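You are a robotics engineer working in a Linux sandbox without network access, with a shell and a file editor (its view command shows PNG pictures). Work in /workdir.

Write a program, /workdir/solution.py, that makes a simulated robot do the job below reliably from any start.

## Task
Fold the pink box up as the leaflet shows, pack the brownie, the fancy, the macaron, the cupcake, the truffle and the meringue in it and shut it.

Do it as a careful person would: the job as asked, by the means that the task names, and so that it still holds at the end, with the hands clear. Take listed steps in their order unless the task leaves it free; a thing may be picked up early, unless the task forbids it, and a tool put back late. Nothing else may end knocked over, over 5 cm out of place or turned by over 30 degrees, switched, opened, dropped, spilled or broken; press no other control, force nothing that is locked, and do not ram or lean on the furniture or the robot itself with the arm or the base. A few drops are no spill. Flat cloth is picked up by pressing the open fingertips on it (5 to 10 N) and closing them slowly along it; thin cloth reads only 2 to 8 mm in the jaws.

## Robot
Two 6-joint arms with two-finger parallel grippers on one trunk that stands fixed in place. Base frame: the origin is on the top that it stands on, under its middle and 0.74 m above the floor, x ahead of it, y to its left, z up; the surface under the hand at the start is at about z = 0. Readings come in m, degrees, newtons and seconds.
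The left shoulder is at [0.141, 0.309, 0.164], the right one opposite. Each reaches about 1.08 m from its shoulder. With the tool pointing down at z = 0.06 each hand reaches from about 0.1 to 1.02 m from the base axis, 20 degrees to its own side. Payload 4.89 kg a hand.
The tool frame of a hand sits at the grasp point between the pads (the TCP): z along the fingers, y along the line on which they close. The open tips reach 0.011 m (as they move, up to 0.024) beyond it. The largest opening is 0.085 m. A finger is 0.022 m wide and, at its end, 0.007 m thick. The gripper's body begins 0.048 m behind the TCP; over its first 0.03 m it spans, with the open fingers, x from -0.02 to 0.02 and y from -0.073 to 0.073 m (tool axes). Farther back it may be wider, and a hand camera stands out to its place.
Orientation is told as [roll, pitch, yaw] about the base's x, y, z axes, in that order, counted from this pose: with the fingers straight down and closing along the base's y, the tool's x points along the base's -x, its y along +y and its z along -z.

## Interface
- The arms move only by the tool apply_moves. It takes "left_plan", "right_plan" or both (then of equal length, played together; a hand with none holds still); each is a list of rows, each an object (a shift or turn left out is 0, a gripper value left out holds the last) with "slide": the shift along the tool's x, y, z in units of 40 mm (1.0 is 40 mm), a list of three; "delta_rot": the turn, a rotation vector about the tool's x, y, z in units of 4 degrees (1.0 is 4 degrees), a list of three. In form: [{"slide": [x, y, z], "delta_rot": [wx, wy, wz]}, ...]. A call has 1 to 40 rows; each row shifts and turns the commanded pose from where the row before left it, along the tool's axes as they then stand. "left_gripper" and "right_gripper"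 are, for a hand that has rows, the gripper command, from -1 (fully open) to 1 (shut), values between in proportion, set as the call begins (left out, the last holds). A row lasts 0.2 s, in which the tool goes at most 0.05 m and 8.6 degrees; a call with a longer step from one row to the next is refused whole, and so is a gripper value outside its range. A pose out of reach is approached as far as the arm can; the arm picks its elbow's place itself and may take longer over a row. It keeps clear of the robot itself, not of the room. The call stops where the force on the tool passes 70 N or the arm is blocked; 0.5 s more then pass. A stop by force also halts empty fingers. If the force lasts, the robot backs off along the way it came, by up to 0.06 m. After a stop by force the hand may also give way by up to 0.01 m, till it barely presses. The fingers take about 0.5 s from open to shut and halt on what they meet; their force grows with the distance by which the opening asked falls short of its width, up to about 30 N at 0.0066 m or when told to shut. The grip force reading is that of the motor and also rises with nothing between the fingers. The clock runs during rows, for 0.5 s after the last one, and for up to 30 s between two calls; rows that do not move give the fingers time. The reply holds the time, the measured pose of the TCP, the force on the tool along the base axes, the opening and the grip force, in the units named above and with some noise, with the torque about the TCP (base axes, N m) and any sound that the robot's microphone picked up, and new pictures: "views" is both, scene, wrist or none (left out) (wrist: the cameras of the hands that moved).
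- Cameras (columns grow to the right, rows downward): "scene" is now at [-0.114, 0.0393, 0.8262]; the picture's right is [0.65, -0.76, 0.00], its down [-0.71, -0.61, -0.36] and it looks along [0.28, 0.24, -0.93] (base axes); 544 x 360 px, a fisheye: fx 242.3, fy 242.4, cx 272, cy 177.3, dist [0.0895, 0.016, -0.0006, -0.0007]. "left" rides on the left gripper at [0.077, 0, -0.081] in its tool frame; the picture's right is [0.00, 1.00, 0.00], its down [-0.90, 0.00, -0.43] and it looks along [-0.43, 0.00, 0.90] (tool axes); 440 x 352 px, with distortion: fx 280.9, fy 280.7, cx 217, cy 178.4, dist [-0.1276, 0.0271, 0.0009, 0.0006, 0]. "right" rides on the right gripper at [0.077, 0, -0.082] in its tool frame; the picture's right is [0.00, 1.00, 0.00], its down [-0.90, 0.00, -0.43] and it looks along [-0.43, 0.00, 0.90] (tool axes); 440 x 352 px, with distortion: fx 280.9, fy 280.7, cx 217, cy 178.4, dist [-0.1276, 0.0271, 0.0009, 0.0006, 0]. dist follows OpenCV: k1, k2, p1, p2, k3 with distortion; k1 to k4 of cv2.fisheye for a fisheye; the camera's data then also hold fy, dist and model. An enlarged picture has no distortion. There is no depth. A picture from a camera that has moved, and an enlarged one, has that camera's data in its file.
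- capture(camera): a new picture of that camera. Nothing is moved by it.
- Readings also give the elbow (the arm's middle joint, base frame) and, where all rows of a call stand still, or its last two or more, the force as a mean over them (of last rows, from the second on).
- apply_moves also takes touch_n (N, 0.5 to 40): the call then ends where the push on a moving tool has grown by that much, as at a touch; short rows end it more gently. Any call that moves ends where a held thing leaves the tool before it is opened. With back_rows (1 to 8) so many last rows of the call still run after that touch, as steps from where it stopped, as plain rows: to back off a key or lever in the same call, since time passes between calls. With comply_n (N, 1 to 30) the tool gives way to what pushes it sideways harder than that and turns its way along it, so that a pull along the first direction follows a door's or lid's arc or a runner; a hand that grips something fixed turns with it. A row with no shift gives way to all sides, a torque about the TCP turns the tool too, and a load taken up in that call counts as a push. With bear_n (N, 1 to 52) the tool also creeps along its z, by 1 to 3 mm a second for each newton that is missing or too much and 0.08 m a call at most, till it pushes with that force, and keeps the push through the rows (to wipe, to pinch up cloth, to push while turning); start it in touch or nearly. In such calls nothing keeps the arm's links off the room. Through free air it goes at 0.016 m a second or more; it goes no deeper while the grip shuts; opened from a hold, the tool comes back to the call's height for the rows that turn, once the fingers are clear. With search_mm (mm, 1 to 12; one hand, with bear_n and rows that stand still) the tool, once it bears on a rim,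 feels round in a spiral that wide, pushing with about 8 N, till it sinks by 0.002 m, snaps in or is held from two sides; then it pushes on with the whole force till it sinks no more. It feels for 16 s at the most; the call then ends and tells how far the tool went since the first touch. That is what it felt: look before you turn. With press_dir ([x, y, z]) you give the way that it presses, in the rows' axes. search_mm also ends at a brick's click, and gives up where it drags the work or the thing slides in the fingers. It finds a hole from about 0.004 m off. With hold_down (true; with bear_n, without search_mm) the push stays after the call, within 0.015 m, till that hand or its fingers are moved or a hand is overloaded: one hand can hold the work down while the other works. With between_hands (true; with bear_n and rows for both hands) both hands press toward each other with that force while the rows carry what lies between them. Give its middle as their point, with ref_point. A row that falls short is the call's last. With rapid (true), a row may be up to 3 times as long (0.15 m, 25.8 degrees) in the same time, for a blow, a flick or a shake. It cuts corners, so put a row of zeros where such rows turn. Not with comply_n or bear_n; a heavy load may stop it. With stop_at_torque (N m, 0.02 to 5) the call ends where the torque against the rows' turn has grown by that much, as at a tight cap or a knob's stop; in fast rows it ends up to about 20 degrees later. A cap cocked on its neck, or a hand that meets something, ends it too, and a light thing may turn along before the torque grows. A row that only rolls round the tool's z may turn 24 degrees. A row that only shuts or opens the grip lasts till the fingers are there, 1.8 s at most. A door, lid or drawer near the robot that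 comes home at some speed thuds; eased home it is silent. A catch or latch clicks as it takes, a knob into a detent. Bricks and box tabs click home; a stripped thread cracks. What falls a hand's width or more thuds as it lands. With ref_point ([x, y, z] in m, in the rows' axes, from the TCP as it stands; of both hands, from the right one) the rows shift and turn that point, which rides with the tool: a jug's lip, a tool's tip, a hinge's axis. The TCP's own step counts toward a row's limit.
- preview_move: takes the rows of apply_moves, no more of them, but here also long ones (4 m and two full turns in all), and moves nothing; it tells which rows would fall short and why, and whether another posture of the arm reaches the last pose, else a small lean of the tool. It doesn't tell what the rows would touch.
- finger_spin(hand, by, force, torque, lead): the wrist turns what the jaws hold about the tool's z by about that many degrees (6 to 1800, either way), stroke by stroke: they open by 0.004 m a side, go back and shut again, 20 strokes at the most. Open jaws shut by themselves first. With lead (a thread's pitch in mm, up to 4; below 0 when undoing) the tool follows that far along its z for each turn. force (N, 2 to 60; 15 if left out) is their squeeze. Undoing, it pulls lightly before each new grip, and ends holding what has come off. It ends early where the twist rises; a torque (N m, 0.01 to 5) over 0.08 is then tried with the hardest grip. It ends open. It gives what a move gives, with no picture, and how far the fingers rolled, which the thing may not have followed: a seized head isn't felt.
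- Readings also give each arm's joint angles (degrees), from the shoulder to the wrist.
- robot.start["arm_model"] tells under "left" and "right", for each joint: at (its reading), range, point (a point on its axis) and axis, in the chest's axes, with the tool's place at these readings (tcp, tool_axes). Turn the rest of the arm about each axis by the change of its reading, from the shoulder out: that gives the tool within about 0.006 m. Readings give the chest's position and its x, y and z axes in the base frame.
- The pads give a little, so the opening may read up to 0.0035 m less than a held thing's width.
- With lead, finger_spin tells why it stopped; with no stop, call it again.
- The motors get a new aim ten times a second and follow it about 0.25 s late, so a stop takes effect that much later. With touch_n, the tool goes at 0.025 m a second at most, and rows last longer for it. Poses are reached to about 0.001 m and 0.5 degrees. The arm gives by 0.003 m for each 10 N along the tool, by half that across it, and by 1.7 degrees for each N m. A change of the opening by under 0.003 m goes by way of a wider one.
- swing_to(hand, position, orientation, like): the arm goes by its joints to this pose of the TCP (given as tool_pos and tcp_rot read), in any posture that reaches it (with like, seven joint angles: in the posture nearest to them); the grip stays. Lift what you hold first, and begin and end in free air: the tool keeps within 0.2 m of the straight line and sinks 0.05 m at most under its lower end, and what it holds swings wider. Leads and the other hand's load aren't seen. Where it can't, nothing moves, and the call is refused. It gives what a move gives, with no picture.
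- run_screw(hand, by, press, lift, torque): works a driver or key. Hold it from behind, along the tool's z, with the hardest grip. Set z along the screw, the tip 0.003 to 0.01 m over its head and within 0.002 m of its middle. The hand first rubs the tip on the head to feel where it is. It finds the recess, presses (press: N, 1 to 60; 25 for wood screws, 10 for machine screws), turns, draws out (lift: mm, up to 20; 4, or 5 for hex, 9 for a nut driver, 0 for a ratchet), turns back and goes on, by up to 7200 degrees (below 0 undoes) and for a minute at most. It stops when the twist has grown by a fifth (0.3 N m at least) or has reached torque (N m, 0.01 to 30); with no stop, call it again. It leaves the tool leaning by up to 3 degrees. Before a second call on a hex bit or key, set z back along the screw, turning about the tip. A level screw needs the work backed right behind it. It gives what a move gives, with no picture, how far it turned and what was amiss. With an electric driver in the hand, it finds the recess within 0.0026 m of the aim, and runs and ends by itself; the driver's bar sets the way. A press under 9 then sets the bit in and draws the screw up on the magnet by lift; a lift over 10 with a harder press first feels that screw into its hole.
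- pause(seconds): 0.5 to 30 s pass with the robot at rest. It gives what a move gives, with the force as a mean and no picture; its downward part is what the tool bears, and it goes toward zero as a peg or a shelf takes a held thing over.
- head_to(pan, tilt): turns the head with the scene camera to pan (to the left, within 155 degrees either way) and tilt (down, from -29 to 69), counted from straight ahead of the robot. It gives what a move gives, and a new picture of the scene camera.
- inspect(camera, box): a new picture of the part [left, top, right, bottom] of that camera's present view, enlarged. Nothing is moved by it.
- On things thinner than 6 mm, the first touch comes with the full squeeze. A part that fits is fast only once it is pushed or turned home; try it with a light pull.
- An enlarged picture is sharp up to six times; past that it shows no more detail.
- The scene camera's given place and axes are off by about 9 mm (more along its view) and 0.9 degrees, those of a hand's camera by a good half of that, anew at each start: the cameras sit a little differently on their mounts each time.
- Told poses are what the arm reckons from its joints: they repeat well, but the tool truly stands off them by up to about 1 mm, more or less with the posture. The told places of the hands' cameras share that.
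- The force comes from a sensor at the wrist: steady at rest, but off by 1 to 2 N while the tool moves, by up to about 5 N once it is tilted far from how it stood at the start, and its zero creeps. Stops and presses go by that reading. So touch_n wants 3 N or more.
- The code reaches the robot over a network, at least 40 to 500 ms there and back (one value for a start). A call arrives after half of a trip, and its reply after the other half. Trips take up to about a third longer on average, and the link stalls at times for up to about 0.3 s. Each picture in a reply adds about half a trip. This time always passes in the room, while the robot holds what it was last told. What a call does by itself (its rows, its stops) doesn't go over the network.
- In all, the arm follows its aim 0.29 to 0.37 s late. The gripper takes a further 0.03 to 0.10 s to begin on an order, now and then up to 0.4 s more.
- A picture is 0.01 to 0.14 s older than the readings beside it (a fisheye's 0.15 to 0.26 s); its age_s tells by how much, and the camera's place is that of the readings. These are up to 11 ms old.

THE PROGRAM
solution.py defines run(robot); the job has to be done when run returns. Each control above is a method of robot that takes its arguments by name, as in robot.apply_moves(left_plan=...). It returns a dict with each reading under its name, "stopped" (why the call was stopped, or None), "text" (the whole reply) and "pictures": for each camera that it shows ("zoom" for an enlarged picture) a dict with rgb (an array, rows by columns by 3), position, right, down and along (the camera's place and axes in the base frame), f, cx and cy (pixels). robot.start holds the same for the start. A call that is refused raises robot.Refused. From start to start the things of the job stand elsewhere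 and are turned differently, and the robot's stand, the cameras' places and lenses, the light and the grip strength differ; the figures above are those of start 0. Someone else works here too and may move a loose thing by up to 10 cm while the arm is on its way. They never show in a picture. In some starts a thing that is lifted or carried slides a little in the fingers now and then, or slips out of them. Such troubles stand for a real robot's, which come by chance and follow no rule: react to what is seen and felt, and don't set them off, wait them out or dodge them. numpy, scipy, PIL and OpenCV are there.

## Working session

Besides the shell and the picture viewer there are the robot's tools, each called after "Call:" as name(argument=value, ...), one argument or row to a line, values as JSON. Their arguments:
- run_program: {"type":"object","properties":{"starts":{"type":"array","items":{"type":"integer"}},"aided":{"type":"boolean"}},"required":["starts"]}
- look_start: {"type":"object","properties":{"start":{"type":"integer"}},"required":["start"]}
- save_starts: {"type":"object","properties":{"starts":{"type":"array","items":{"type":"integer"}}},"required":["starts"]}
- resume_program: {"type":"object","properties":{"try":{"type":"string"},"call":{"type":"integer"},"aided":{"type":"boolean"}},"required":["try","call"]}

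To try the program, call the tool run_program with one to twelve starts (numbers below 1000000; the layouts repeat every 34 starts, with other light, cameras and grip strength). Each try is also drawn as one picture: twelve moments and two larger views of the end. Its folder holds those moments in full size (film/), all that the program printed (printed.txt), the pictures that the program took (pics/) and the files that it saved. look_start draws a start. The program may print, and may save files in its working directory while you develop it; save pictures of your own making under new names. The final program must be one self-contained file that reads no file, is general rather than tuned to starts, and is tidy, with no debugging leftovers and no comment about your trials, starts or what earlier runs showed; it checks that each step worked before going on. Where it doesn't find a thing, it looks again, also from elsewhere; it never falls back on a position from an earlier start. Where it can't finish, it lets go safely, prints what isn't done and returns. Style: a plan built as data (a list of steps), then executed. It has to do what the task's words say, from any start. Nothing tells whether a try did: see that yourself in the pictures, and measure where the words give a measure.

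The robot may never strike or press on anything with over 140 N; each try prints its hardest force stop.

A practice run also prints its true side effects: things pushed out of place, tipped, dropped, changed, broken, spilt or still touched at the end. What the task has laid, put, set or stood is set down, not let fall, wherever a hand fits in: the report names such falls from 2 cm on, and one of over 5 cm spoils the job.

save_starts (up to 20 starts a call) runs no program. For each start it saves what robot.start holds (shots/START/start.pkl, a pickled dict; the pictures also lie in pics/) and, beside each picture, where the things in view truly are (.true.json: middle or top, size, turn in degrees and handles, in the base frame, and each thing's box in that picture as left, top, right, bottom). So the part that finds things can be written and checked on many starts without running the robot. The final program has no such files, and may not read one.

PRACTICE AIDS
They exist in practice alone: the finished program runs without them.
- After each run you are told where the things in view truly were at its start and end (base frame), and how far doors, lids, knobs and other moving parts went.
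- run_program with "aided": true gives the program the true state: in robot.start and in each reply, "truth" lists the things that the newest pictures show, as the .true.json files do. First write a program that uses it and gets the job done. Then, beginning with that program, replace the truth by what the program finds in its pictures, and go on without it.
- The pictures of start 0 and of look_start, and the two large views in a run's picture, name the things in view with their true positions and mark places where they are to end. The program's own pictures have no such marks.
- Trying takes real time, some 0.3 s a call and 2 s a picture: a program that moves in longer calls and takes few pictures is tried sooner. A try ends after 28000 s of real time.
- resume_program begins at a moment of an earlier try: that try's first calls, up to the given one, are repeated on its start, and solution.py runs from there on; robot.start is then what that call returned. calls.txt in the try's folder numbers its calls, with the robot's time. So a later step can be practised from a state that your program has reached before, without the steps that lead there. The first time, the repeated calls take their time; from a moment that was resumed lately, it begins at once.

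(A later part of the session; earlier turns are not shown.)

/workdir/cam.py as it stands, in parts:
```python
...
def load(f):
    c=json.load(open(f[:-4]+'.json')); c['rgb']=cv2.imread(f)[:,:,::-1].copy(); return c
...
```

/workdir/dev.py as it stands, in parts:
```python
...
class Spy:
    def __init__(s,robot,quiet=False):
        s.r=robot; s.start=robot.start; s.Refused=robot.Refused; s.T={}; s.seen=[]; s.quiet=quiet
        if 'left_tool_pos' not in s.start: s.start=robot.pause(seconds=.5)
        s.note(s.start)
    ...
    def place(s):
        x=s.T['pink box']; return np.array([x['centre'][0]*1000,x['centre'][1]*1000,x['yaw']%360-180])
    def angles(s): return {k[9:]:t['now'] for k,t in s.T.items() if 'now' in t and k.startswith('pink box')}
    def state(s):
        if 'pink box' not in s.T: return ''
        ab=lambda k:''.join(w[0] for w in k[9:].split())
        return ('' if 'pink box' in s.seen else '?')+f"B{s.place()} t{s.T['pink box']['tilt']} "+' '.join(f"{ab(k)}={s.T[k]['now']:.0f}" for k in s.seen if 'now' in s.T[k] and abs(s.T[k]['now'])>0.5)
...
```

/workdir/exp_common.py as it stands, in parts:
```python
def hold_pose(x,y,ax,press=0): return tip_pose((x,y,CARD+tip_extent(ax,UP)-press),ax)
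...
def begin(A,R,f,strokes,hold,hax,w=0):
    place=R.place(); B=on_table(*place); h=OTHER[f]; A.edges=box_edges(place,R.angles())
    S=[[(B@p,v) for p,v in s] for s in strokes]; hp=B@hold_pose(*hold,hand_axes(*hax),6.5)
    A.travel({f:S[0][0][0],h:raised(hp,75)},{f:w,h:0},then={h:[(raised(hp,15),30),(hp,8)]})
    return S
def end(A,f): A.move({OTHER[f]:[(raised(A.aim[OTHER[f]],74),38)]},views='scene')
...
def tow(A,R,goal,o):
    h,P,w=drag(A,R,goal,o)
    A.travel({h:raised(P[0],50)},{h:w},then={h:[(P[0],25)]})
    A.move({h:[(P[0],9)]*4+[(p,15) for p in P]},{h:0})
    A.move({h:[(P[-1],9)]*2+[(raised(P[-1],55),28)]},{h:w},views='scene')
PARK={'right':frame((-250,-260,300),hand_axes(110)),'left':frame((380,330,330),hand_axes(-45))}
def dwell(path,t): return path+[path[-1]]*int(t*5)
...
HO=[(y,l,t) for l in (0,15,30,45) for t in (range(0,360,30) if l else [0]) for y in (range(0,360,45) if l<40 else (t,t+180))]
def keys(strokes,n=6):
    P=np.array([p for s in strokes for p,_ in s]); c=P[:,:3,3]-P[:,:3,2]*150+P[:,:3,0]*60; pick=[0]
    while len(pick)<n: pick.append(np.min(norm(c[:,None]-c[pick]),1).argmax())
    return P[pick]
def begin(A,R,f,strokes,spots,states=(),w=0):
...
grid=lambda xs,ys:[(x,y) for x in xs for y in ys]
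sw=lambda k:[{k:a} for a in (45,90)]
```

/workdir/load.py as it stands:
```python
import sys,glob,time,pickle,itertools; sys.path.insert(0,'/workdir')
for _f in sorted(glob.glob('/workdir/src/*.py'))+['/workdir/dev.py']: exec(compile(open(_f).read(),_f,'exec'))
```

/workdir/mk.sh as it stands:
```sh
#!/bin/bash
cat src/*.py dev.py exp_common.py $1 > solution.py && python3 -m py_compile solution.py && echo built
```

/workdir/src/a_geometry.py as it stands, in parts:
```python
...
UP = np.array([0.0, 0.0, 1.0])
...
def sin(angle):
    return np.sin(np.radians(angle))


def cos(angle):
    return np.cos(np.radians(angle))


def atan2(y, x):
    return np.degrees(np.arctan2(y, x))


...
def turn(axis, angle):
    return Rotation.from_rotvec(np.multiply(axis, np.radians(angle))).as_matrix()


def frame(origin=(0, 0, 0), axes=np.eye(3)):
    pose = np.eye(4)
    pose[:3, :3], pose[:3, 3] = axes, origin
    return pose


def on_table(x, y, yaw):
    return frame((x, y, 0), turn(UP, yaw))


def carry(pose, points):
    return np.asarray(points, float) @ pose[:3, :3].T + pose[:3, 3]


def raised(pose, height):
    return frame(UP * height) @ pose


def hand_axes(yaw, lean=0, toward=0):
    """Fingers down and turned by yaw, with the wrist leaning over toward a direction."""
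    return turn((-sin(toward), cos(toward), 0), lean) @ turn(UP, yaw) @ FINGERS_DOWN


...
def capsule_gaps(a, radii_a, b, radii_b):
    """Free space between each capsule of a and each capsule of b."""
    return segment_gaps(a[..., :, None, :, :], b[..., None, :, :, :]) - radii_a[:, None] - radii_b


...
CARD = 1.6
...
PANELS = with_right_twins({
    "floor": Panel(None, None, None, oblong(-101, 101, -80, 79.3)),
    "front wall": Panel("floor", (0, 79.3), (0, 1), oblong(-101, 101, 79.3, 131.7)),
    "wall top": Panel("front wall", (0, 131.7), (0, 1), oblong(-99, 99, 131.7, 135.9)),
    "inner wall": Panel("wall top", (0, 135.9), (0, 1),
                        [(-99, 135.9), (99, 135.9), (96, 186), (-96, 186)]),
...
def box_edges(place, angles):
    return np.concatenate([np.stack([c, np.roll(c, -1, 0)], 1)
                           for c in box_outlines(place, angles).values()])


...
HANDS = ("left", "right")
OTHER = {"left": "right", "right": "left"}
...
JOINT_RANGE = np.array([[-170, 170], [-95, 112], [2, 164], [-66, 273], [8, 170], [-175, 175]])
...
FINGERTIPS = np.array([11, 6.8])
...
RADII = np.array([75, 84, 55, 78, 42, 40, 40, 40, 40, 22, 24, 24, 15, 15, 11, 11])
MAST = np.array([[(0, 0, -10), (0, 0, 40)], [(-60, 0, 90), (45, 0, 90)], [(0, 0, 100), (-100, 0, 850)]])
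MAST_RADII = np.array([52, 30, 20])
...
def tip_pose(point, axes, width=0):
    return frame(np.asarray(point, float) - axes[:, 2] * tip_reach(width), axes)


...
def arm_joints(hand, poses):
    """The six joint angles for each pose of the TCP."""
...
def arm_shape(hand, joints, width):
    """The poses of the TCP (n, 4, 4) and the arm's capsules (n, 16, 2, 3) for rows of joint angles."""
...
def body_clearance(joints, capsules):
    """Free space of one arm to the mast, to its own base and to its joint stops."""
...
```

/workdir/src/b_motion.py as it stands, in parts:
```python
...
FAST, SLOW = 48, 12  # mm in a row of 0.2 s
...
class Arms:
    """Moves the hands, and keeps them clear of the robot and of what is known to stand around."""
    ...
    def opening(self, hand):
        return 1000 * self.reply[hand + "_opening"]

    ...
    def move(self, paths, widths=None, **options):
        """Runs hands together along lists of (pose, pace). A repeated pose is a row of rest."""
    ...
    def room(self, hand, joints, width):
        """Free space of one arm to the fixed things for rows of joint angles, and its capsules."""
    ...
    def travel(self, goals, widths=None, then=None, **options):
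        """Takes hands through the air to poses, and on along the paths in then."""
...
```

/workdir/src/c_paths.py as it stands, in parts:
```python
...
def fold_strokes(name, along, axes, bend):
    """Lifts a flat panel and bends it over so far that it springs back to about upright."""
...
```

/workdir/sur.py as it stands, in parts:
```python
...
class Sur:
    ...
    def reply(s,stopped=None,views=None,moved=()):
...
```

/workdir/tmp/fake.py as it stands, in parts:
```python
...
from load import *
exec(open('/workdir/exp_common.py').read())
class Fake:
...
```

Call:
resume_program(
  try="runs/039_start3",
  call=65,
  aided=true,
)

```text
start 3: the program ran to its end; ended at 213 s after 6 calls; force stops 0; side effects: none; picture: runs/040_start3/film.png
truly, at the start (base frame, m): pink box middle [0.152, -0.25, 0.001], turned 178.0 degrees; brownie middle [0.348, 0.095, 0.011], turned -62.0 degrees; pink box inside top [0.152, -0.251, 0.002], turned 178.0 degrees; fancy middle [0.019, 0.157, 0.012], turned -146.0 degrees; macaron middle [0.381, 0.004, 0.012], turned 34.0 degrees; cupcake middle [0.42, 0.401, 0.018], turned -161.0 degrees; meringue middle [0.462, 0.159, 0.016], turned -152.0 degrees; leaflet middle [0.443, -0.281, 0.133], turned -104.0 degrees; plug middle [0.25, 0.34, 0.014], turned -168.0 degrees; pink box left front ear middle [0.283, -0.149, 0.001], turned to -0.0 degrees (shut 90.0, open 0.0); pink box left side middle [0.279, -0.255, 0.001], turned to 0.0 degrees (shut 90.0, open 0.0)
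truly, at the end (base frame, m): pink box middle [0.107, -0.204, 0.001], turned 155.0 degrees; pink box inside top [0.106, -0.205, 0.002], turned 155.0 degrees; fancy middle [0.019, 0.157, 0.012], turned -146.0 degrees; truffle middle [0.148, 0.302, 0.013], turned -97.0 degrees; pink box inner wall middle [0.138, -0.136, 0.028], turned to 99.2 degrees (shut 90.0, open 0.0); pink box front wall middle [0.14, -0.132, 0.027], turned to 89.5 degrees (shut 90.0, open 0.0); pink box wall top middle [0.139, -0.134, 0.053], turned to 79.9 degrees (shut 90.0, open 0.0); pink box right back ear middle [0.005, -0.248, 0.026], turned to 78.9 degrees (shut 90.0, open 0.0); pink box right side middle [0.015, -0.162, 0.027], turned to 90.9 degrees (shut 90.0, open 0.0); pink box back wall middle [0.062, -0.3, 0.001], turned to -0.1 degrees (shut 90.0, open 0.0); pink box left side middle [0.198, -0.246, 0.027], turned to 90.1 degrees (shut 90.0, open 0.0); pink box left back ear middle [0.139, -0.311, 0.027], turned to 77.4 degrees (shut 90.0, open 0.0); pink box lid middle [0.019, -0.392, 0.001], turned to 0.1 degrees (shut 90.0, open 0.0); pink box right lid wing middle [-0.089, -0.346, 0.001], turned to 0.1 degrees (shut 90.0, open 0.0); pink box left lid wing middle [0.125, -0.445, 0.001], turned to 0.1 degrees (shut 90.0, open 0.0); pink box lid flap middle [-0.022, -0.481, 0.001], turned to 0.0 degrees (shut 90.0, open 0.0)
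truly, parts that move: pink box left front ear turns from 90 (shut) to 0 (open) degrees: -0 at the start, -0 to 90.2 on the way, 89.6 at the end; pink box left side turns from 90 (shut) to 0 (open) degrees: 0 at the start, 0 to 90.1 on the way, 90.1 at the end; pink box left back ear turns from 90 (shut) to 0 (open) degrees: 77.7 at the start, 77.4 to 77.7 on the way, 77.4 at the end; pink box back wall turns from 90 (shut) to 0 (open) degrees: -0.1 at the start, -5.2 to 0.3 on the way, -0.1 at the end; pink box front wall turns from 90 (shut) to 0 (open) degrees: 0.2 at the start, 0.2 to 90.5 on the way, 89.5 at the end; pink box wall top turns from 90 (shut) to 0 (open) degrees: -0 at the start, -0 to 101.7 on the way, 79.9 at the end; pink box right front ear turns from 90 (shut) to 0 (open) degrees: 90.5 at the start, 89.6 to 90.5 on the way, 89.6 at the end; pink box right back ear turns from 90 (shut) to 0 (open) degrees: 79.2 at the start, 78.9 to 79.2 on the way, 78.9 at the end
[[-1.  -0.  -0.  -0.7]
 [-0.   1.  -0.  73.8]
 [ 0.  -0.  -1.  36.3]
 [ 0.   0.   0.   1. ]]
206 L o14 F[0,0,2] R o0 F[0,0,0] B[ 108. -202. -25.] t0 iw=86 fw=89 wt=83 rfe=90 rbe=79 rs=91 ls=90 lbe=78
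208 L3 o6 F[0,-1,0] R o0 F[0,0,0] B[ 107. -205. -25.] t5 iw=105 fw=90 wt=76 rfe=90 rbe=79 bw=-4 rs=91 ls=90 lbe=77 l=-2
6.5 14.1
209 L3 o6 F[1,-1,0] R o0 F[0,0,0] B[ 106. -205. -25.] t9 iw=105 fw=90 wt=76 rbe=79 rfe=90 bw=-5 rs=91 ls=90 lbe=77 l=-3
6.5 14.0
211 L4 o6 F[0,-2,-1] R o0 F[1,0,0] B[ 106. -204. -25.] t0 iw=104 fw=90 wt=76 rfe=90 rbe=79 rs=91 ls=90 lbe=77
6.5 14.3
213 L3 o16 F[0,-2,-1] R o0 F[0,0,0] B[ 107. -204. -25.] t0 iw=99 fw=90 wt=80 rfe=90 rbe=79 rs=91 ls=90 lbe=77
```

```bash
cd /workdir; tail -3 runs/040_start3/calls.txt; cat > e4.py <<'E'
def run(robot):
    R=Spy(robot); R.capture(camera='scene'); A=Arms(R); A.leaflet=(349,-258,-14); H=hand_axes
    f='left'; B=on_table(*R.place())
    P=A.aim[f]; tip=P[:3,3]+P[:3,2]*24
    def lean(a): 
        Rm=turn(B[:3,0],-a); return frame(tip-Rm@tip,Rm)@P
    for a in (6,0):
        A.move({f:[(lean(a),5)]*3},{f:0},views='wrist'); print(A.opening(f),A.reply['left_grasp_force'])
    print(A.reply['text'][-400:], list(A.reply))
    A.move({f:[(P,5)]*2+[(raised(P,50),25)]},{f:16},views='wrist')
    B=on_table(*R.place()); T=lambda z:B@tip_pose((0,76,z),H(0))
    A.move({f:[(T(62),25)]*2},{f:0})
    for z in (52,50,48,46,44,41,38,62):
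        A.move({f:[(T(z),6)]*2})
    A.move({f:[(T(130),30)]*2},views='both')
E
./mk.sh e4.py
```

```text
69 209.3 s apply_moves
70 210.9 s apply_moves
71 212.6 s apply_moves
built
```

Call:
resume_program(
  try="runs/039_start3",
  call=65,
  aided=true,
)

```text
start 3: the program ran to its end; ended at 221 s after 14 calls; force stops 0; side effects: none; picture: runs/041_start3/film.png
truly, at the start (base frame, m): pink box middle [0.152, -0.25, 0.001], turned 178.0 degrees; brownie middle [0.348, 0.095, 0.011], turned -62.0 degrees; pink box inside top [0.152, -0.251, 0.002], turned 178.0 degrees; fancy middle [0.019, 0.157, 0.012], turned -146.0 degrees; macaron middle [0.381, 0.004, 0.012], turned 34.0 degrees; cupcake middle [0.42, 0.401, 0.018], turned -161.0 degrees; meringue middle [0.462, 0.159, 0.016], turned -152.0 degrees; leaflet middle [0.443, -0.281, 0.133], turned -104.0 degrees; plug middle [0.25, 0.34, 0.014], turned -168.0 degrees; pink box left front ear middle [0.283, -0.149, 0.001], turned to -0.0 degrees (shut 90.0, open 0.0); pink box left side middle [0.279, -0.255, 0.001], turned to 0.0 degrees (shut 90.0, open 0.0)
truly, at the end (base frame, m): pink box middle [0.107, -0.204, 0.001], turned 155.0 degrees; brownie middle [0.348, 0.095, 0.011], turned -62.0 degrees; pink box inside top [0.106, -0.206, 0.002], turned 155.0 degrees; fancy middle [0.019, 0.157, 0.012], turned -146.0 degrees; macaron middle [0.381, 0.004, 0.012], turned 34.0 degrees; truffle middle [0.148, 0.302, 0.013], turned -97.0 degrees; pink box right back ear middle [0.005, -0.248, 0.026], turned to 78.9 degrees (shut 90.0, open 0.0); pink box wall top middle [0.14, -0.134, 0.053], turned to 95.7 degrees (shut 90.0, open 0.0); pink box right side middle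 [0.016, -0.162, 0.027], turned to 90.9 degrees (shut 90.0, open 0.0); pink box back wall middle [0.062, -0.3, 0.001], turned to -0.0 degrees (shut 90.0, open 0.0); pink box front wall middle [0.141, -0.132, 0.027], turned to 89.5 degrees (shut 90.0, open 0.0); pink box inner wall middle [0.139, -0.137, 0.027], turned to 83.5 degrees (shut 90.0, open 0.0); pink box left back ear middle [0.138, -0.311, 0.027], turned to 77.4 degrees (shut 90.0, open 0.0); pink box lid middle [0.018, -0.392, 0.001], turned to 0.0 degrees (shut 90.0, open 0.0); pink box left side middle [0.198, -0.248, 0.027], turned to 90.0 degrees (shut 90.0, open 0.0); pink box right lid wing middle [-0.09, -0.345, 0.001], turned to 0.1 degrees (shut 90.0, open 0.0)
truly, parts that move: pink box left front ear turns from 90 (shut) to 0 (open) degrees: -0 at the start, -0 to -0 on the way, -0 at the end; pink box left side turns from 90 (shut) to 0 (open) degrees: 0 at the start, 0 to 90.1 on the way, 90 at the end; pink box inner wall turns from 90 (shut) to 0 (open) degrees: 82.2 at the start, 82.2 to 104.6 on the way, 83.5 at the end; pink box front wall turns from 90 (shut) to 0 (open) degrees: 89.2 at the start, 89.2 to 90.5 on the way, 89.5 at the end; pink box wall top turns from 90 (shut) to 0 (open) degrees: 86.3 at the start, 74.4 to 95.7 on the way, 95.7 at the end; pink box right back ear turns from 90 (shut) to 0 (open) degrees: 79 at the start, 78.9 to 79 on the way, 78.9 at the end; pink box back wall turns from 90 (shut) to 0 (open) degrees: 0.1 at the start, -2.4 to 0.1 on the way, -0 at the end; pink box right side turns from 90 (shut) to 0 (open) degrees: 90.9 at the start, 90.9 to 90.9 on the way, 90.9 at the end
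204 L3 o8 F[0,-1,0] R o0 F[0,0,0] B[ 107. -204. -25.] t3 iw=104 fw=90 wt=74 rbe=79 bw=-2 rs=91 ls=90 lbe=78 l=-1
8.0 15.2
206 L3 o6 F[1,0,-1] R o0 F[0,0,0] B[ 106. -205. -25.] t0 iw=105 fw=90 wt=76 rbe=79 rs=91 ls=90 lbe=77
6.5 20.3
rce: [0.21, -0.13, -0.29]
right_moment: [0.02, 0.08, 0.02]
right_opening: 0.0
right_grasp_force: 16.8
right_joint angles: [82.4, -25.3, 0.0, 144.0, 95.4, 109.8, 111.8]
right_elbow: [0.0289, -0.5991, 0.548]
left joints allow a turn about the tool's z of: [210.0, -130.0]
chest position: [0.0, 0.0002, 0.1638]
chest axes: [[1.0, 0.0, 0.0], [0.0, 1.0, 0.0], [0.0, 0.0, 1.0]]
head pan, tilt: [32.1, 61.9] ['stopped', 'text', 'time_s', 'left_tool_pos', 'left_tcp_rot', 'left_wrist_force', 'left_mean force', 'left_moment', 'left_opening', 'left_grasp_force', 'left_joint angles', 'left_elbow', 'right_tool_pos', 'right_tcp_rot', 'right_wrist_force', 'right_mean force', 'right_moment', 'right_opening', 'right_grasp_force', 'right_joint angles', 'right_elbow', "left joints allow a turn about the tool's z of", 'chest position', 'chest axes', 'head pan, tilt', 'truth', 'pictures']
208 L4 o16 F[-1,-1,-1] R o0 F[0,0,0] B[ 107. -204. -25.] t0 wt=81 iw=98 fw=90 rbe=79 rs=91 ls=90 lbe=77
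209 L2 o0 F[0,-1,-1] R o0 F[0,0,0] B[ 107. -204. -25.] t0 wt=81 iw=98 fw=90 rbe=79 rs=91 ls=90 lbe=77
  !! ['heard: click, click']
211 L3 o0 F[-1,0,3] R o0 F[0,0,0] B[ 107. -204. -25.] t0 wt=88 iw=91 fw=90 rbe=79 rs=91 ls=90 lbe=77
212 L2 o0 F[-2,1,9] R o0 F[0,0,0] B[ 107. -204. -25.] t0 wt=88 iw=91 fw=90 rbe=79 rs=91 ls=90 lbe=77
213 L2 o0 F[-4,1,12] R o0 F[0,0,0] B[ 107. -204. -25.] t0 wt=88 iw=91 fw=90 rbe=79 rs=91 ls=90 lbe=77
214 L2 o0 F[-5,2,17] R o0 F[0,0,0] B[ 107. -204. -25.] t0 wt=88 iw=91 fw=90 rbe=79 rs=91 ls=90 lbe=77
215 L2 o0 F[-4,4,22] R o0 F[0,0,0] B[ 107. -204. -25.] t0 wt=91 iw=89 fw=90 rbe=79 rs=91 ls=90 lbe=77
216 L2 o0 F[-4,4,28] R o0 F[0,0,-1] B[ 107. -204. -25.] t0 wt=94 fw=90 iw=85 rbe=79 rs=91 ls=90 lbe=77
217 L2 o0 F[-4,6,36] R o0 F[0,0,0] B[ 107. -204. -25.] t0 wt=96 fw=90 iw=84 rbe=79 rs=91 ls=90 lbe=77
219 L5 o0 F[0,-1,-1] R o0 F[1,0,0] B[ 107. -204. -25.] t0 wt=96 fw=90 iw=84 rbe=79 rs=91 ls=90 lbe=77
221 L4 o0 F[0,-2,-1] R o0 F[0,0,0] B[ 107. -204. -25.] t0 rbe=79 wt=96 rs=91 fw=90 iw=84 lbe=77 ls=90
```

```bash
cd /workdir; tail -1 runs/041_start3/calls.txt
cat >> src/c_paths.py <<'E'


def hook_pose(name, along, yaw, s, z, lean):
    """The shut fingertips' leading corner s beyond a crease and z up, the wrist leaning outward."""
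    panel = PANELS[name]
    out = np.array([*panel.outward, 0.0])
    toward = atan2(out[1], out[0])
    corner = np.array([*panel.crease, 0]) + np.abs(np.cross(UP, out)) * along + out * s + UP * z
    return tip_pose(corner + FINGERTIPS[0] * (out * cos(lean) - UP * sin(lean)), hand_axes(toward + yaw, lean, toward))


def hook_strokes(name, along, yaw, bend, lean=40):
    """Goes under a panel that stands out over the table's edge and bends it over."""
    def at(s, z, lean):
        return hook_pose(name, along, yaw, s, z, lean)

    under = [(at(56, 75, lean), FAST), (at(56, -22, lean), 25), (at(33, -22, lean), SLOW)]
    over = [(at(33 * cos(a) + CARD / 2 * sin(a), 33 * sin(a) + CARD / 2 * (1 - cos(a)), np.interp(a, (30, 130), (lean, 0))), SLOW)
            for a in np.linspace(0, bend, 12)]
    return [under + over, [(at(-25, 36, 0), 16), (at(-5, 75, 0), 24)]]
E
cat > tmp/t1.py <<'E'
import sys; sys.path.insert(0,'/workdir/tmp')
from fake import *
A=Arms(Fake((0,0,0)))
for e in (-65,-105,-150):
  for th in (-80,-90,-100):
    B=on_table(e+220,-200,th); o=[]
    for name,al in (('left lid wing',-26),('right lid wing',-26),('lid flap',0)):
        for yaw in (0,180):
            S=[[(B@p,v) for p,v in s] for s in hook_strokes(name,al,yaw,160)]
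            P=np.array([p for s in S for p,_ in s]); o.append(round(A.room('right',arm_joints('right',P),0)[0].min()))
    print(e,th,o)
E
python3 tmp/t1.py
```

```text
79 220.7 s apply_moves
-65 -80 [-157, -157, -45, -45, 19, 19]
-65 -90 [-179, -179, -44, -44, 38, 38]
-65 -100 [-191, -191, -42, -42, 42, 57]
-105 -80 [-257, -257, -43, -43, 34, 34]
-105 -90 [-211, -211, -34, -34, 44, 52]
-105 -100 [-162, -162, -40, -40, 48, 68]
-150 -80 [-194, -194, -12, -12, 46, 53]
-150 -90 [-174, -174, -48, -48, 49, 69]
-150 -100 [-141, -141, -31, -31, 53, 70]
```

```bash
cd /workdir && python3 - <<'E'
import re
s=open('src/c_paths.py').read()
s=s[:s.index('def hook_strokes')]+'''def hook_strokes(name, along, yaw, bend, lean=20):
    """Goes under a panel that stands out over the table's edge and bends it over."""
    def at(s, z, lean):
        return hook_pose(name, along, yaw, s, z, lean)

    under = [(at(54, 75, lean), FAST), (at(54, -24, lean), 25), (at(37, -24, lean), 9)]
    over = [(at(34 * cos(a) + CARD / 2 * sin(a), 34 * sin(a) + CARD / 2 * (1 - cos(a)), np.interp(a, (40, 130), (lean, 0))), SLOW)
            for a in np.linspace(0, bend, 12)]
    return [under + over, [(at(-25, 36, 0), 16), (at(-5, 75, 0), 24)]]
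'''
open('src/c_paths.py','w').write(s)
E
cat > tmp/t1.py <<'E'
import sys; sys.path.insert(0,'/workdir/tmp')
from fake import *
A=Arms(Fake((0,0,0)))
for e in (-65,-105,-150):
  for th,cy in ((-70,-160),(-80,-180),(-90,-200),(-90,-180),(-100,-200),(-100,-220),(-110,-220)):
    B=on_table(e+220,cy,th); o=[]
    for name,al in (('left lid wing',-26),('right lid wing',-26),('lid flap',0)):
      for h in HANDS[::-1]:
        for yaw in (0,180):
            S=[[(B@p,v) for p,v in s] for s in hook_strokes(name,al,yaw,160)]
            P=np.array([p for s in S for p,_ in s]); o.append(round(A.room(h,arm_joints(h,P),0)[0].min()))
    print(e,th,cy,o[:4],o[4:8],o[8:])
E
python3 tmp/t1.py
```

```text
-65 -70 -160 [-175, -175, -82, -82] [25, 9, -41, -41] [10, 10, -48, -48]
-65 -80 -180 [-177, -177, -80, -80] [7, -11, -45, -45] [27, 27, -47, -47]
-65 -90 -200 [-100, -100, -57, -57] [-18, -18, -45, -45] [38, 38, -47, -47]
-65 -90 -180 [-99, -99, -44, -44] [-28, -28, -45, -45] [47, 47, -45, -45]
-65 -100 -200 [-80, -80, -28, -28] [-44, -44, -33, -33] [57, 57, -41, -41]
-65 -100 -220 [-207, -207, -41, -41] [-38, -38, -45, -45] [48, 48, -44, -44]
-65 -110 -220 [-40, -40, -9, -9] [-44, -44, -45, -45] [53, 53, -40, -40]
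-105 -70 -160 [-177, -177, -82, -82] [9, -9, -46, -46] [28, 28, -44, -44]
-105 -80 -180 [-98, -98, -76, -76] [-10, -11, -39, -39] [41, 41, -47, -47]
-105 -90 -200 [-213, -213, -61, -61] [-19, -19, -42, -42] [52, 52, -43, -43]
-105 -90 -180 [-198, -198, -46, -46] [-38, -38, -41, -41] [60, 60, -46, -46]
-105 -100 -200 [-35, -35, -32, -32] [-46, -46, -35, -35] [65, 70, -45, -45]
-105 -100 -220 [-173, -173, -45, -45] [-26, -26, -45, -45] [61, 61, -46, -46]
-105 -110 -220 [4, 4, -30, -30] [-39, -39, -31, -31] [69, 69, -47, -47]
-150 -70 -160 [-94, -94, -81, -81] [14, -12, -47, -47] [46, 46, -47, -47]
-150 -80 -180 [-206, -206, -77, -77] [-19, -19, -48, -48] [59, 59, -48, -48]
-150 -90 -200 [-175, -175, -71, -71] [-37, -37, -46, -46] [66, 70, -46, -46]
-150 -90 -180 [-163, -163, -51, -51] [-48, -48, -47, -47] [65, 76, -47, -47]
-150 -100 -200 [15, 15, -39, -39] [-41, -41, -45, -45] [68, 77, -47, -47]
-150 -100 -220 [-150, -150, -52, -52] [-36, -36, -40, -40] [70, 78, -46, -46]
-150 -110 -220 [41, 41, -48, -48] [-40, -40, -24, -24] [72, 78, -48, -48]
```

```bash
cd /workdir && cat > tmp/sw.py <<'E'
import sys; sys.path.insert(0,'/workdir/tmp')
from fake import *
A=Arms(Fake((0,0,0))); which=sys.argv[1]
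TRAY={'left side':90,'right side':90,'left front ear':90,'right front ear':90,'left back ear':78,'right back ear':78,'front wall':90,'wall top':90,'inner wall':90}
POSTS=np.array([[(0,0,0),(0,0,60)],[(60,-420,0),(60,-420,60)]]); PR=np.array([52,97])
name,done,ths={'l':('left lid wing',{},range(-135,-99,7)),'r':('right lid wing',{'left lid wing':90},range(-80,-44,7))}[which]
ang={**TRAY,**done}; sg=1 if which=='l' else -1; res=[]
HP={}
def holders(spots):
    k=tuple(spots)
    if k not in HP: O=[(p,o) for p in spots for o in HO if o[0]%90==0 or o[1]==45]; HP[k]=O,np.array([hold_pose(*p,hand_axes(*o)) for p,o in O])
    return HP[k]
V=[('hook',-26,[(y,keys(hook_strokes(name,-26,y,160,16))) for y in (0,180)],grid([sg*x for x in (-60,-20,20)],(-160,-200,-240)))]
V+=[('line',al,[(y,keys(fold_strokes(name,al,hand_axes(y),160))) for y in (0,180)],grid([sg*x for x in (-70,-45,-20,5)],(-224+al,))) for al in (26,-26)]
for th in ths:
  for cx in range(50,211,20):
    for cy in range(-240,-99,20):
      pl=(cx,cy,th); B=on_table(*pl)
      E=np.concatenate([box_edges(pl,{**ang,name:a}) for a in (30,90)]); E=E[E[:,:,2].max(1)>10]
      bx=capsule_gaps(POSTS,PR,E,0).min()
      if bx<8: continue
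      E=E[E[:,:,2].min(1)>10]; E=np.unique(E.round(1),axis=0)
      for kind,al,ks,spots in V:
        gf,y,CF=max([(lambda r:(r[0].min(),y,r[1]))(A.room('right',arm_joints('right',B@k),0)) for y,k in ks],key=lambda r:r[0])
        if gf<15: continue
        O,P=holders(spots); P=B@P; g,C=A.room('left',arm_joints('left',P),0); ok=np.nonzero(g>15)[0]
        if not len(ok): continue
        g=np.minimum(g[ok],2.5*capsule_gaps(C[ok,9:],RADII[9:],E,0).min((1,2))); k=g>15; ok=ok[k]; g=g[k]
        if not len(ok): continue
        g=np.minimum(g,capsule_gaps(C[ok,None,4:14],RADII[4:14],CF[:,:14],RADII[:14]).min((1,2,3)))
        res.append(dict(pl=pl,kind=kind,al=al,y=y,gf=gf,bx=bx,xmax=E[...,0].max(),tip=carry(B,(sg*141,-224+al,0))[0],h=[(carry(B,(*O[i][0],0))[0],gg,O[i]) for i,gg in zip(ok,g) if gg>12]))
pickle.dump(res,open(f'/workdir/tmp/sw_{which}.pkl','wb'))
E
export OMP_NUM_THREADS=1; time (python3 tmp/sw.py l & python3 tmp/sw.py r; wait)
cat > tmp/sw2.py <<'E'
import pickle
for w in 'lr':
  res=pickle.load(open(f'/workdir/tmp/sw_{w}.pkl','rb'))
  for e in (-65,-105,-150):
    for kind,side in (('hook',-1),('line',-1),('line',1)):
      out=[]
      for r in res:
        if r['kind']!=kind or r['xmax']>max(e+390,272): continue
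        if (side<0 and r['tip']>e-(28 if kind=='hook' else 18)) or (side>0 and r['tip']<e+14): continue
        h=[x for x in r['h'] if x[0]>e+12]
        if h: b=max(h,key=lambda x:x[1]); out.append((round(min(r['gf'],b[1],2*r['bx'])),r['pl'],r['al'],b[2]))
      out.sort(reverse=True); print(w,e,kind,side,sum(o[0]>=25 for o in out),*[str(o).replace(' ','') for o in out[:2]])
E
python3 tmp/sw2.py
```

```text
l -65 hook -1 29 (44,(150,-200,-128),-26,((-20,-160),(270,30,120))) (42,(170,-220,-135),-26,((-60,-160),(90,30,120)))
l -65 line -1 6 (29,(90,-140,-135),-26,((-70,-250),(90,30,270))) (28,(90,-160,-135),-26,((-70,-250),(270,45,270)))
l -65 line 1 3 (33,(190,-200,-135),26,((-70,-198),(150,45,150))) (27,(190,-180,-135),26,((-70,-198),(150,45,150)))
l -105 hook -1 44 (44,(150,-200,-128),-26,((-20,-160),(270,30,120))) (42,(110,-140,-114),-26,((-60,-240),(450,45,270)))
l -105 line -1 43 (49,(90,-160,-121),-26,((-70,-250),(450,45,270))) (46,(110,-160,-114),-26,((-70,-250),(450,45,270)))
l -105 line 1 0 (18,(150,-200,-135),26,((-70,-198),(120,45,120))) (17,(150,-180,-135),26,((-70,-198),(150,45,150)))
l -150 hook -1 22 (42,(90,-160,-121),-26,((-60,-240),(270,45,270))) (39,(90,-180,-121),-26,((-60,-240),(270,45,270)))
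l -150 line -1 39 (49,(90,-160,-121),-26,((-70,-250),(450,45,270))) (46,(110,-160,-114),-26,((-70,-250),(450,45,270)))
l -150 line 1 6 (36,(150,-100,-107),-26,((-70,-250),(450,45,270))) (33,(150,-100,-100),-26,((-70,-250),(420,45,240)))
r -65 hook -1 18 (42,(150,-140,-66),-26,((20,-200),(270,45,90))) (40,(110,-140,-59),-26,((20,-200),(270,45,90)))
r -65 line -1 4 (33,(110,-140,-59),26,((45,-198),(270,45,90))) (31,(130,-120,-59),26,((45,-198),(270,45,90)))
r -65 line 1 0
r -105 hook -1 19 (42,(150,-140,-66),-26,((20,-200),(270,45,90))) (42,(110,-160,-66),-26,((20,-200),(270,45,90)))
r -105 line -1 1 (33,(110,-140,-59),26,((45,-198),(270,45,90))) (19,(110,-120,-52),26,((45,-198),(270,45,90)))
r -105 line 1 0 (18,(170,-140,-66),26,((45,-198),(270,45,90))) (18,(150,-140,-66),26,((45,-198),(270,45,90)))
r -150 hook -1 14 (40,(90,-160,-66),-26,((20,-200),(270,45,90))) (40,(70,-160,-59),-26,((20,-200),(270,45,90)))
r -150 line -1 0 (19,(110,-120,-52),-26,((-5,-250),(240,45,60))) (18,(70,-160,-59),26,((45,-198),(270,45,90)))
r -150 line 1 4 (33,(110,-140,-59),26,((45,-198),(270,45,90))) (31,(130,-120,-59),26,((45,-198),(270,45,90)))
real	0m8.049s
user	0m12.976s
sys	0m1.026s
```

```bash
cd /workdir && cat > tmp/sw3.py <<'E'
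import pickle,numpy as np
for w,ths in (('l',(-128,-121,-114)),('r',(-73,-66,-59))):
  res={r['pl']:r for r in pickle.load(open(f'/workdir/tmp/sw_{w}.pkl','rb')) if r['kind']=='hook'}
  print(w,ths,'cx 70..170')
  for cy in range(-120,-221,-20):
    s=f'{cy} '
    for th in ths:
      for cx in range(70,171,20):
        r=res.get((cx,cy,th)); h=[x for x in r['h'] if x[0]>-53] if r else []
        s+=f"{min(r['gf'],max(x[1] for x in h),2*r['bx']):3.0f}" if h else '  .'
      s+=' |'
    print(s)
  print([[round(r['tip']-p[0]) for p,r in res.items() if p[2]==th][0] for th in ths])
E
python3 tmp/sw3.py
```

```text
l (-128, -121, -114) cx 70..170
-120   .  . 26 19  .  . |  .  .  . 26  .  . |  .  .  . 17 17 22 |
-140   .  . 26  .  .  . |  .  . 15 17 17 22 |  .  . 17 17 18  . |
-160   .  . 17 19 17 16 |  .  . 24 26 33 32 |  . 18 28 31 17  . |
-180  16 17 22 28 32 31 |  . 17 25 34 33 21 |  . 17 30 24  .  . |
-200   .  .  . 37 44 34 |  .  . 28 34 26  . |  . 22 31  .  .  . |
-220   .  .  .  . 30 26 |  .  .  . 19  .  . |  .  .  .  .  .  . |
[-284, -287, -286]
r (-73, -66, -59) cx 70..170
-120   .  .  .  .  .  . |  .  .  .  . 24 25 |  .  .  . 34 33  . |
-140   .  .  .  .  .  . |  . 17 25 32 42 33 |  . 25 40 19  .  . |
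-160   .  .  . 23 30 31 | 13 17 28 29  .  . | 18 21  .  .  .  . |
-180   .  . 28 29 17  . |  . 17  .  .  .  . |  .  .  .  .  .  . |
-200   .  .  .  .  .  . |  .  .  .  .  .  . |  .  .  .  .  .  . |
-220   .  .  .  .  .  . |  .  .  .  .  .  . |  .  .  .  .  .  . |
[-280, -286, -287]
```

```bash
cd /workdir && cat >> exp_common.py <<'E'
TRAY={'left side':90,'right side':90,'left front ear':90,'right front ear':90,'left back ear':78,'right back ear':78,'front wall':90,'wall top':90,'inner wall':90}
def setup(robot,**more):
    R=Spy(robot); R.capture(camera='scene'); A=Arms(R); A.leaflet=(349,-258,-14)
    for k,v in {**TRAY,**more}.items(): R.T.setdefault('pink box '+k,{'now':v})
    return R,A
TF=[(tip_pose((0,77,30),hand_axes(a)),40,0) for a in (0,180)]
def hook(A,R,name,al,bend,spots,t=4):
    B=on_table(*R.place())
    y=max((0,180),key=lambda y:min(A.room('right',arm_joints('right',B@keys(hook_strokes(name,al,y,bend,16))),0)[0].min(),30)-y*.001)
    S=begin(A,R,'right',hook_strokes(name,al,y,bend,16),spots,sw(name))
    A.move({'right':S[0][:6]},views='wrist'); A.move({'right':dwell(S[0][6:],t)}); A.move({'right':S[1]}); end(A,'right')
E
sed -i 's/and abs(s.T\[k\]\[.now.\])>0.5)/and s.moved(k))/' dev.py && python3 - <<'E'
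s=open('/workdir/dev.py').read()
s=s.replace("    def state(s):","""    def moved(s,k):
        v=s.T[k]['now']
        if abs(v-s.last.get(k,0))>0.9: s.last[k]=v; return True
    def state(s):""").replace("s.quiet=quiet","s.quiet=quiet; s.last={}")
open('/workdir/dev.py','w').write(s)
E
cat > e4.py <<'E'
def run(robot):
    R,A=setup(robot)
    A.travel({'right':PARK['right']})
    tow(A,R,np.array([110,-195,-118]),TF)
    hook(A,R,'left lid wing',-26,160,[(-60,-160),(-20,-160)])
    tow(A,R,np.array([110,-150,-62]),TF)
    hook(A,R,'right lid wing',-26,160,[(60,-160),(20,-160),(20,-190)])
    tow(A,R,np.array([150,-195,-90]),TF)
    hook(A,R,'lid flap',0,170,[(0,-175),(0,-195)])
E
./mk.sh e4.py
```

```text
built
```

Call:
resume_program(
  try="runs/041_start3",
  call=79,
  aided=true,
)

```text
start 3: the program ran to its end; ended at 305 s after 26 calls; force stops 0; side effects: none; picture: runs/042_start3/film.png
truly, at the start (base frame, m): pink box middle [0.152, -0.25, 0.001], turned 178.0 degrees; brownie middle [0.348, 0.095, 0.011], turned -62.0 degrees; pink box inside top [0.152, -0.251, 0.002], turned 178.0 degrees; fancy middle [0.019, 0.157, 0.012], turned -146.0 degrees; macaron middle [0.381, 0.004, 0.012], turned 34.0 degrees; cupcake middle [0.42, 0.401, 0.018], turned -161.0 degrees; meringue middle [0.462, 0.159, 0.016], turned -152.0 degrees; leaflet middle [0.443, -0.281, 0.133], turned -104.0 degrees; plug middle [0.25, 0.34, 0.014], turned -168.0 degrees; pink box left front ear middle [0.283, -0.149, 0.001], turned to -0.0 degrees (shut 90.0, open 0.0); pink box left side middle [0.279, -0.255, 0.001], turned to 0.0 degrees (shut 90.0, open 0.0)
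truly, at the end (base frame, m): pink box middle [0.161, -0.196, 0.001], turned 90.0 degrees; brownie middle [0.348, 0.095, 0.011], turned -62.0 degrees; pink box inside top [0.16, -0.196, 0.002], turned 90.0 degrees; fancy middle [0.019, 0.157, 0.012], turned -146.0 degrees; macaron middle [0.381, 0.004, 0.012], turned 34.0 degrees; pink box lid flap middle [-0.145, -0.197, 0.001], turned to 0.0 degrees (shut 90.0, open 0.0); pink box lid middle [-0.047, -0.196, 0.001], turned to -0.1 degrees (shut 90.0, open 0.0); pink box back wall middle [0.055, -0.196, 0.001], turned to 0.0 degrees (shut 90.0, open 0.0); pink box left back ear middle [0.078, -0.27, 0.027], turned to 77.2 degrees (shut 90.0, open 0.0); pink box right back ear middle [0.078, -0.123, 0.026], turned to 78.7 degrees (shut 90.0, open 0.0); pink box left lid wing middle [-0.05, -0.314, 0.001], turned to 0.2 degrees (shut 90.0, open 0.0); pink box right lid wing middle [-0.051, -0.079, 0.001], turned to 0.1 degrees (shut 90.0, open 0.0); pink box left side middle [0.161, -0.297, 0.027], turned to 90.0 degrees (shut 90.0, open 0.0); pink box right side middle [0.161, -0.095, 0.027], turned to 90.9 degrees (shut 90.0, open 0.0); pink box wall top middle [0.239, -0.196, 0.053], turned to 93.0 degrees (shut 90.0, open 0.0); pink box inner wall middle [0.236, -0.196, 0.027], turned to 86.2 degrees (shut 90.0, open 0.0)
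truly, parts that move: pink box left front ear turns from 90 (shut) to 0 (open) degrees: -0 at the start, -0 to -0 on the way, -0 at the end; pink box left side turns from 90 (shut) to 0 (open) degrees: 0 at the start, 0 to 90.1 on the way, 90 at the end; pink box inner wall turns from 90 (shut) to 0 (open) degrees: 82.2 at the start, 82.2 to 104.6 on the way, 86.2 at the end; pink box front wall turns from 90 (shut) to 0 (open) degrees: 89.2 at the start, 89.2 to 90.5 on the way, 89.5 at the end; pink box wall top turns from 90 (shut) to 0 (open) degrees: 86.3 at the start, 74.4 to 95.9 on the way, 93 at the end; pink box right back ear turns from 90 (shut) to 0 (open) degrees: 79 at the start, 78.7 to 79 on the way, 78.7 at the end; pink box back wall turns from 90 (shut) to 0 (open) degrees: 0.1 at the start, -2.4 to 0.1 on the way, 0 at the end; pink box right side turns from 90 (shut) to 0 (open) degrees: 90.9 at the start, 90.9 to 90.9 on the way, 90.9 at the end
225 L o0 F[0,-2,-1] R17 o0 F[0,0,0] B[ 107. -204. -25.] t0 wt=96 fw=90 iw=84 rs=91 ls=90 rbe=79 lbe=77
drag left 20 [ 139.5 -134.2   54.2]
227 L4 o40 F[0,-1,0] R o0 F[1,0,0] B[ 107. -204. -25.] t0
231 L17 o7 F[0,0,-1] R o0 F[1,0,0] B[ 110. -196. -118.] t0 iw=85
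233 L4 o40 F[0,-1,-1] R o0 F[0,0,0] B[ 110. -196. -118.] t0 wt=95
hold ((-20, -160), (90, 30, 120)) 25 41
  !! ["left hand out of reach, approached as far as the arm can: row 21 (row 21: the arm would meet the robot's body; short by 0.009 m and 0.0 degrees)"]
238 L21 o0 F[2,-2,-2] R21 o0 F[0,1,0] B[ 110. -196. -118.] t0
241 L o0 F[2,-1,-2] R12 o0 F[0,0,0] B[ 111. -193. -120.] t0
248 L o0 F[1,-1,-2] R29 o0 F[0,0,0] B[ 111. -193. -120.] t0
250 L o0 F[1,-2,-2] R4 o0 F[0,0,0] B[ 111. -193. -120.] t0
251 L2 o0 F[1,-1,-2] R o0 F[0,0,0] B[ 111. -193. -120.] t0
drag left 19 [ 177.7 -231.5   54.2]
254 L14 o40 F[0,-1,0] R o0 F[1,0,0] B[ 111. -193. -120.] t0
258 L15 o7 F[0,-2,0] R o0 F[0,0,0] B[ 109. -150. -62.] t0 iw=86
260 L4 o40 F[0,-1,-1] R o0 F[0,1,0] B[ 109. -150. -62.] t0
hold ((20, -190), (270, 45, 90)) 59 52
266 L25 o0 F[1,-1,-2] R25 o0 F[0,-1,0] B[ 109. -150. -62.] t0
270 L o0 F[1,-2,-2] R12 o0 F[0,0,-1] B[ 110. -153. -60.] t0
276 L o0 F[2,-2,-2] R29 o0 F[0,0,0] B[ 110. -153. -60.] t0
278 L o0 F[1,-1,-2] R4 o0 F[0,0,0] B[ 110. -153. -60.] t0
279 L2 o0 F[1,-2,-2] R o0 F[0,0,0] B[ 110. -153. -60.] t0
drag left 19 [ 176.7 -114.5   54.2]
283 L15 o40 F[0,-1,-1] R o0 F[0,0,0] B[ 110. -153. -60.] t0
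287 L13 o7 F[-1,-1,0] R o0 F[0,0,0] B[ 149. -196. -90.] t0
288 L4 o40 F[0,-1,-1] R o0 F[0,0,0] B[ 149. -196. -90.] t0 wt=93
hold ((0, -175), (270, 45, 90)) 15 39
293 L17 o0 F[1,-2,-2] R17 o0 F[0,1,0] B[ 149. -196. -90.] t0
296 L o0 F[0,-2,-2] R12 o0 F[0,0,0] B[ 161. -196. -90.] t0
303 L o0 F[1,-2,-1] R29 o0 F[0,0,0] B[ 161. -196. -90.] t0
304 L o0 F[1,-2,-2] R4 o0 F[0,1,0] B[ 161. -196. -90.] t0
305 L2 o0 F[1,-2,-2] R o0 F[0,0,0] B[ 161. -196. -90.] t0
```

```bash
cd /workdir; cat e6.py; cat > tmp/t1.py <<'E'
import sys; sys.path.insert(0,'/workdir')
from load import *
exec(open('/workdir/exp_common.py').read())
np.set_printoptions(precision=0,suppress=True,linewidth=200)
def rep(h,P):
    J=arm_joints(h,P[None]); C=arm_shape(h,J,0)[1]
    own=capsule_gaps(C[:,5:],RADII[5:],C[:,:5],RADII[:5])[0]; own[:3,4]=999
    mast=capsule_gaps(C[:,2:],RADII[2:],MAST,MAST_RADII)[0]
    i=np.unravel_index(own.argmin(),own.shape); k=np.unravel_index(mast.argmin(),mast.shape)
    print(J[0],'own',i[0]+5,i[1],round(own.min()),'mast',k[0]+2,k[1],round(mast.min()), C[0,k[0]+2].ravel())
rep('left',on_table(110,-196,-118)@hold_pose(-20,-160,hand_axes(90,30,120)))
E
python3 tmp/t1.py; head -c 1500 runs/030_start3/printed.txt; ls runs/030_start3 runs/017_start3
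```

```text
def allgaps(J,w=0):
    CL,CR=arm_shape('left',J[:,:6],w)[1],arm_shape('right',J[:,6:],w)[1]
    G=capsule_gaps(CL,RADII,CR,RADII); G[:,8:,8:]=999
    return np.stack([G.min((1,2)),body_clearance(J[:,:6],CL),body_clearance(J[:,6:],CR)],1)
def run(robot):
    import pickle,time
    R=Spy(robot); A=Arms(R); A.leaflet=(349,-258,-14); rng=np.random.default_rng(1)
    A.travel({'left':frame((230,10,170),hand_axes(-20)),'right':frame((60,-190,170),hand_axes(30))},{'left':0,'right':0})
    s=A.joints({}); print(allgaps(s[None])); out=[]; t0=time.time()
    while len(out)<500 and time.time()-t0<330:
        g=A.joints({h:frame(rng.uniform((-60,-330,20),(250,-40,130)),hand_axes(rng.uniform(0,360),rng.uniform(0,40),rng.uniform(0,360))) for h in HANDS})
        jr=np.tile(JOINT_RANGE,(2,1))
        if (g<jr[:,0]+15).any() or (g>jr[:,1]-15).any(): continue
        if allgaps(g[None]).min()>-10: continue
        L=np.linspace(s,g,200); G=allgaps(L).min(1); a=(G<32).argmax(); b=(G<-25).argmax() if G.min()<-25 else G.argmin()
        if a<3: continue
        J=np.concatenate([np.linspace(s,L[a],9)[:-1],np.linspace(L[a],L[b],24)]); k={}
        for h,part in zip(HANDS,np.split(J,2,1)):
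            ps=arm_shape(h,part,0)[0]
            k[h+'_plan']=[{"slide":(st[:3,3]/40).tolist(),"delta_rot":(Rotation.from_matrix(st[:3,:3]).as_rotvec(degrees=True)/4).tolist()} for st in np.linalg.inv(ps[:-1])@ps[1:]]
        try: t=robot.preview_move(**k)['text']
        except Exception as e: t='EXC '+str(e)
        out.append((J,t))
        if len(out)<3: print(t[:600])
    pickle.dump(out,open('prev.pkl','wb')); print(len(out))
[ 69.  22. 119. 130.  62.  39.] own 8 4 111 mast 12 0 11 [ 14. -83.  49.  43. -57.  73.]
3 L13 o0 F[-1,-1,0] R13 o0 F[1,0,0] B[ 152. -250. -2.] t0
[[171.1  91.1  45. ]]
left hand would fall short: row 23, 24, 25, 26, 27, 28, 29, 30, 31 (row 23: the arm would meet the other arm; short by 0.004 m and 1.0 degrees; no clear posture reaches the last pose from here; it does with the tool turned by [-2.0, 27.0, -13.0] degrees about the base axes)
every row is in reach
500
runs/017_start3:
calls.txt
film
film.png
pics
printed.txt
solution.py

runs/030_start3:
calls.txt
film
film.png
pics
prev.pkl
printed.txt
solution.py
```

```bash
cd /workdir && cat > e6.py <<'E'
def run(robot):
    import pickle,time
    R=Spy(robot); A=Arms(R); A.leaflet=(349,-258,-14); rng=np.random.default_rng(1); out=[]
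    for h,p in (('left',frame((200,-100,200),hand_axes(-20))),('right',frame((20,-190,200),hand_axes(60)))):
        A.travel({h:p,OTHER[h]:PARK[OTHER[h]]},{'left':0,'right':0})
        s=arm_joints(h,A.aim[h]); t0=time.time(); n=0
        bc=lambda J:body_clearance(J,arm_shape(h,J,0)[1])
        while n<500 and time.time()-t0<150:
            lo,hi=((-90,-250,22),(200,350,110)) if h=='left' else ((-230,-330,10),(200,0,110))
            g=arm_joints(h,frame(rng.uniform(lo,hi),hand_axes(rng.uniform(0,360),rng.uniform(0,45),rng.uniform(0,360))))
            if (g<JOINT_RANGE[:,0]+6).any() or (g>JOINT_RANGE[:,1]-6).any(): continue
            c=bc(g[None])[0]
            if c>0 or c<-30: continue
            L=np.linspace(s,g,300); G=bc(L); a=(G<48).argmax()
            if a<3: a=3
            J=np.concatenate([np.linspace(s,L[a],9)[:-1],np.linspace(L[a],L[-1],30)])
            ps=arm_shape(h,J,0)[0]
            k={h+'_plan':[{"slide":(st[:3,3]/40).tolist(),"delta_rot":(Rotation.from_matrix(st[:3,:3]).as_rotvec(degrees=True)/4).tolist()} for st in np.linalg.inv(ps[:-1])@ps[1:]]}
            try: t=robot.preview_move(**k)['text']
            except Exception as e: t='EXC '+str(e)
            out.append((h,J,t)); n+=1
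    pickle.dump(out,open('prev.pkl','wb')); print(len(out))
E
./mk.sh e6.py
```

```text
built
```

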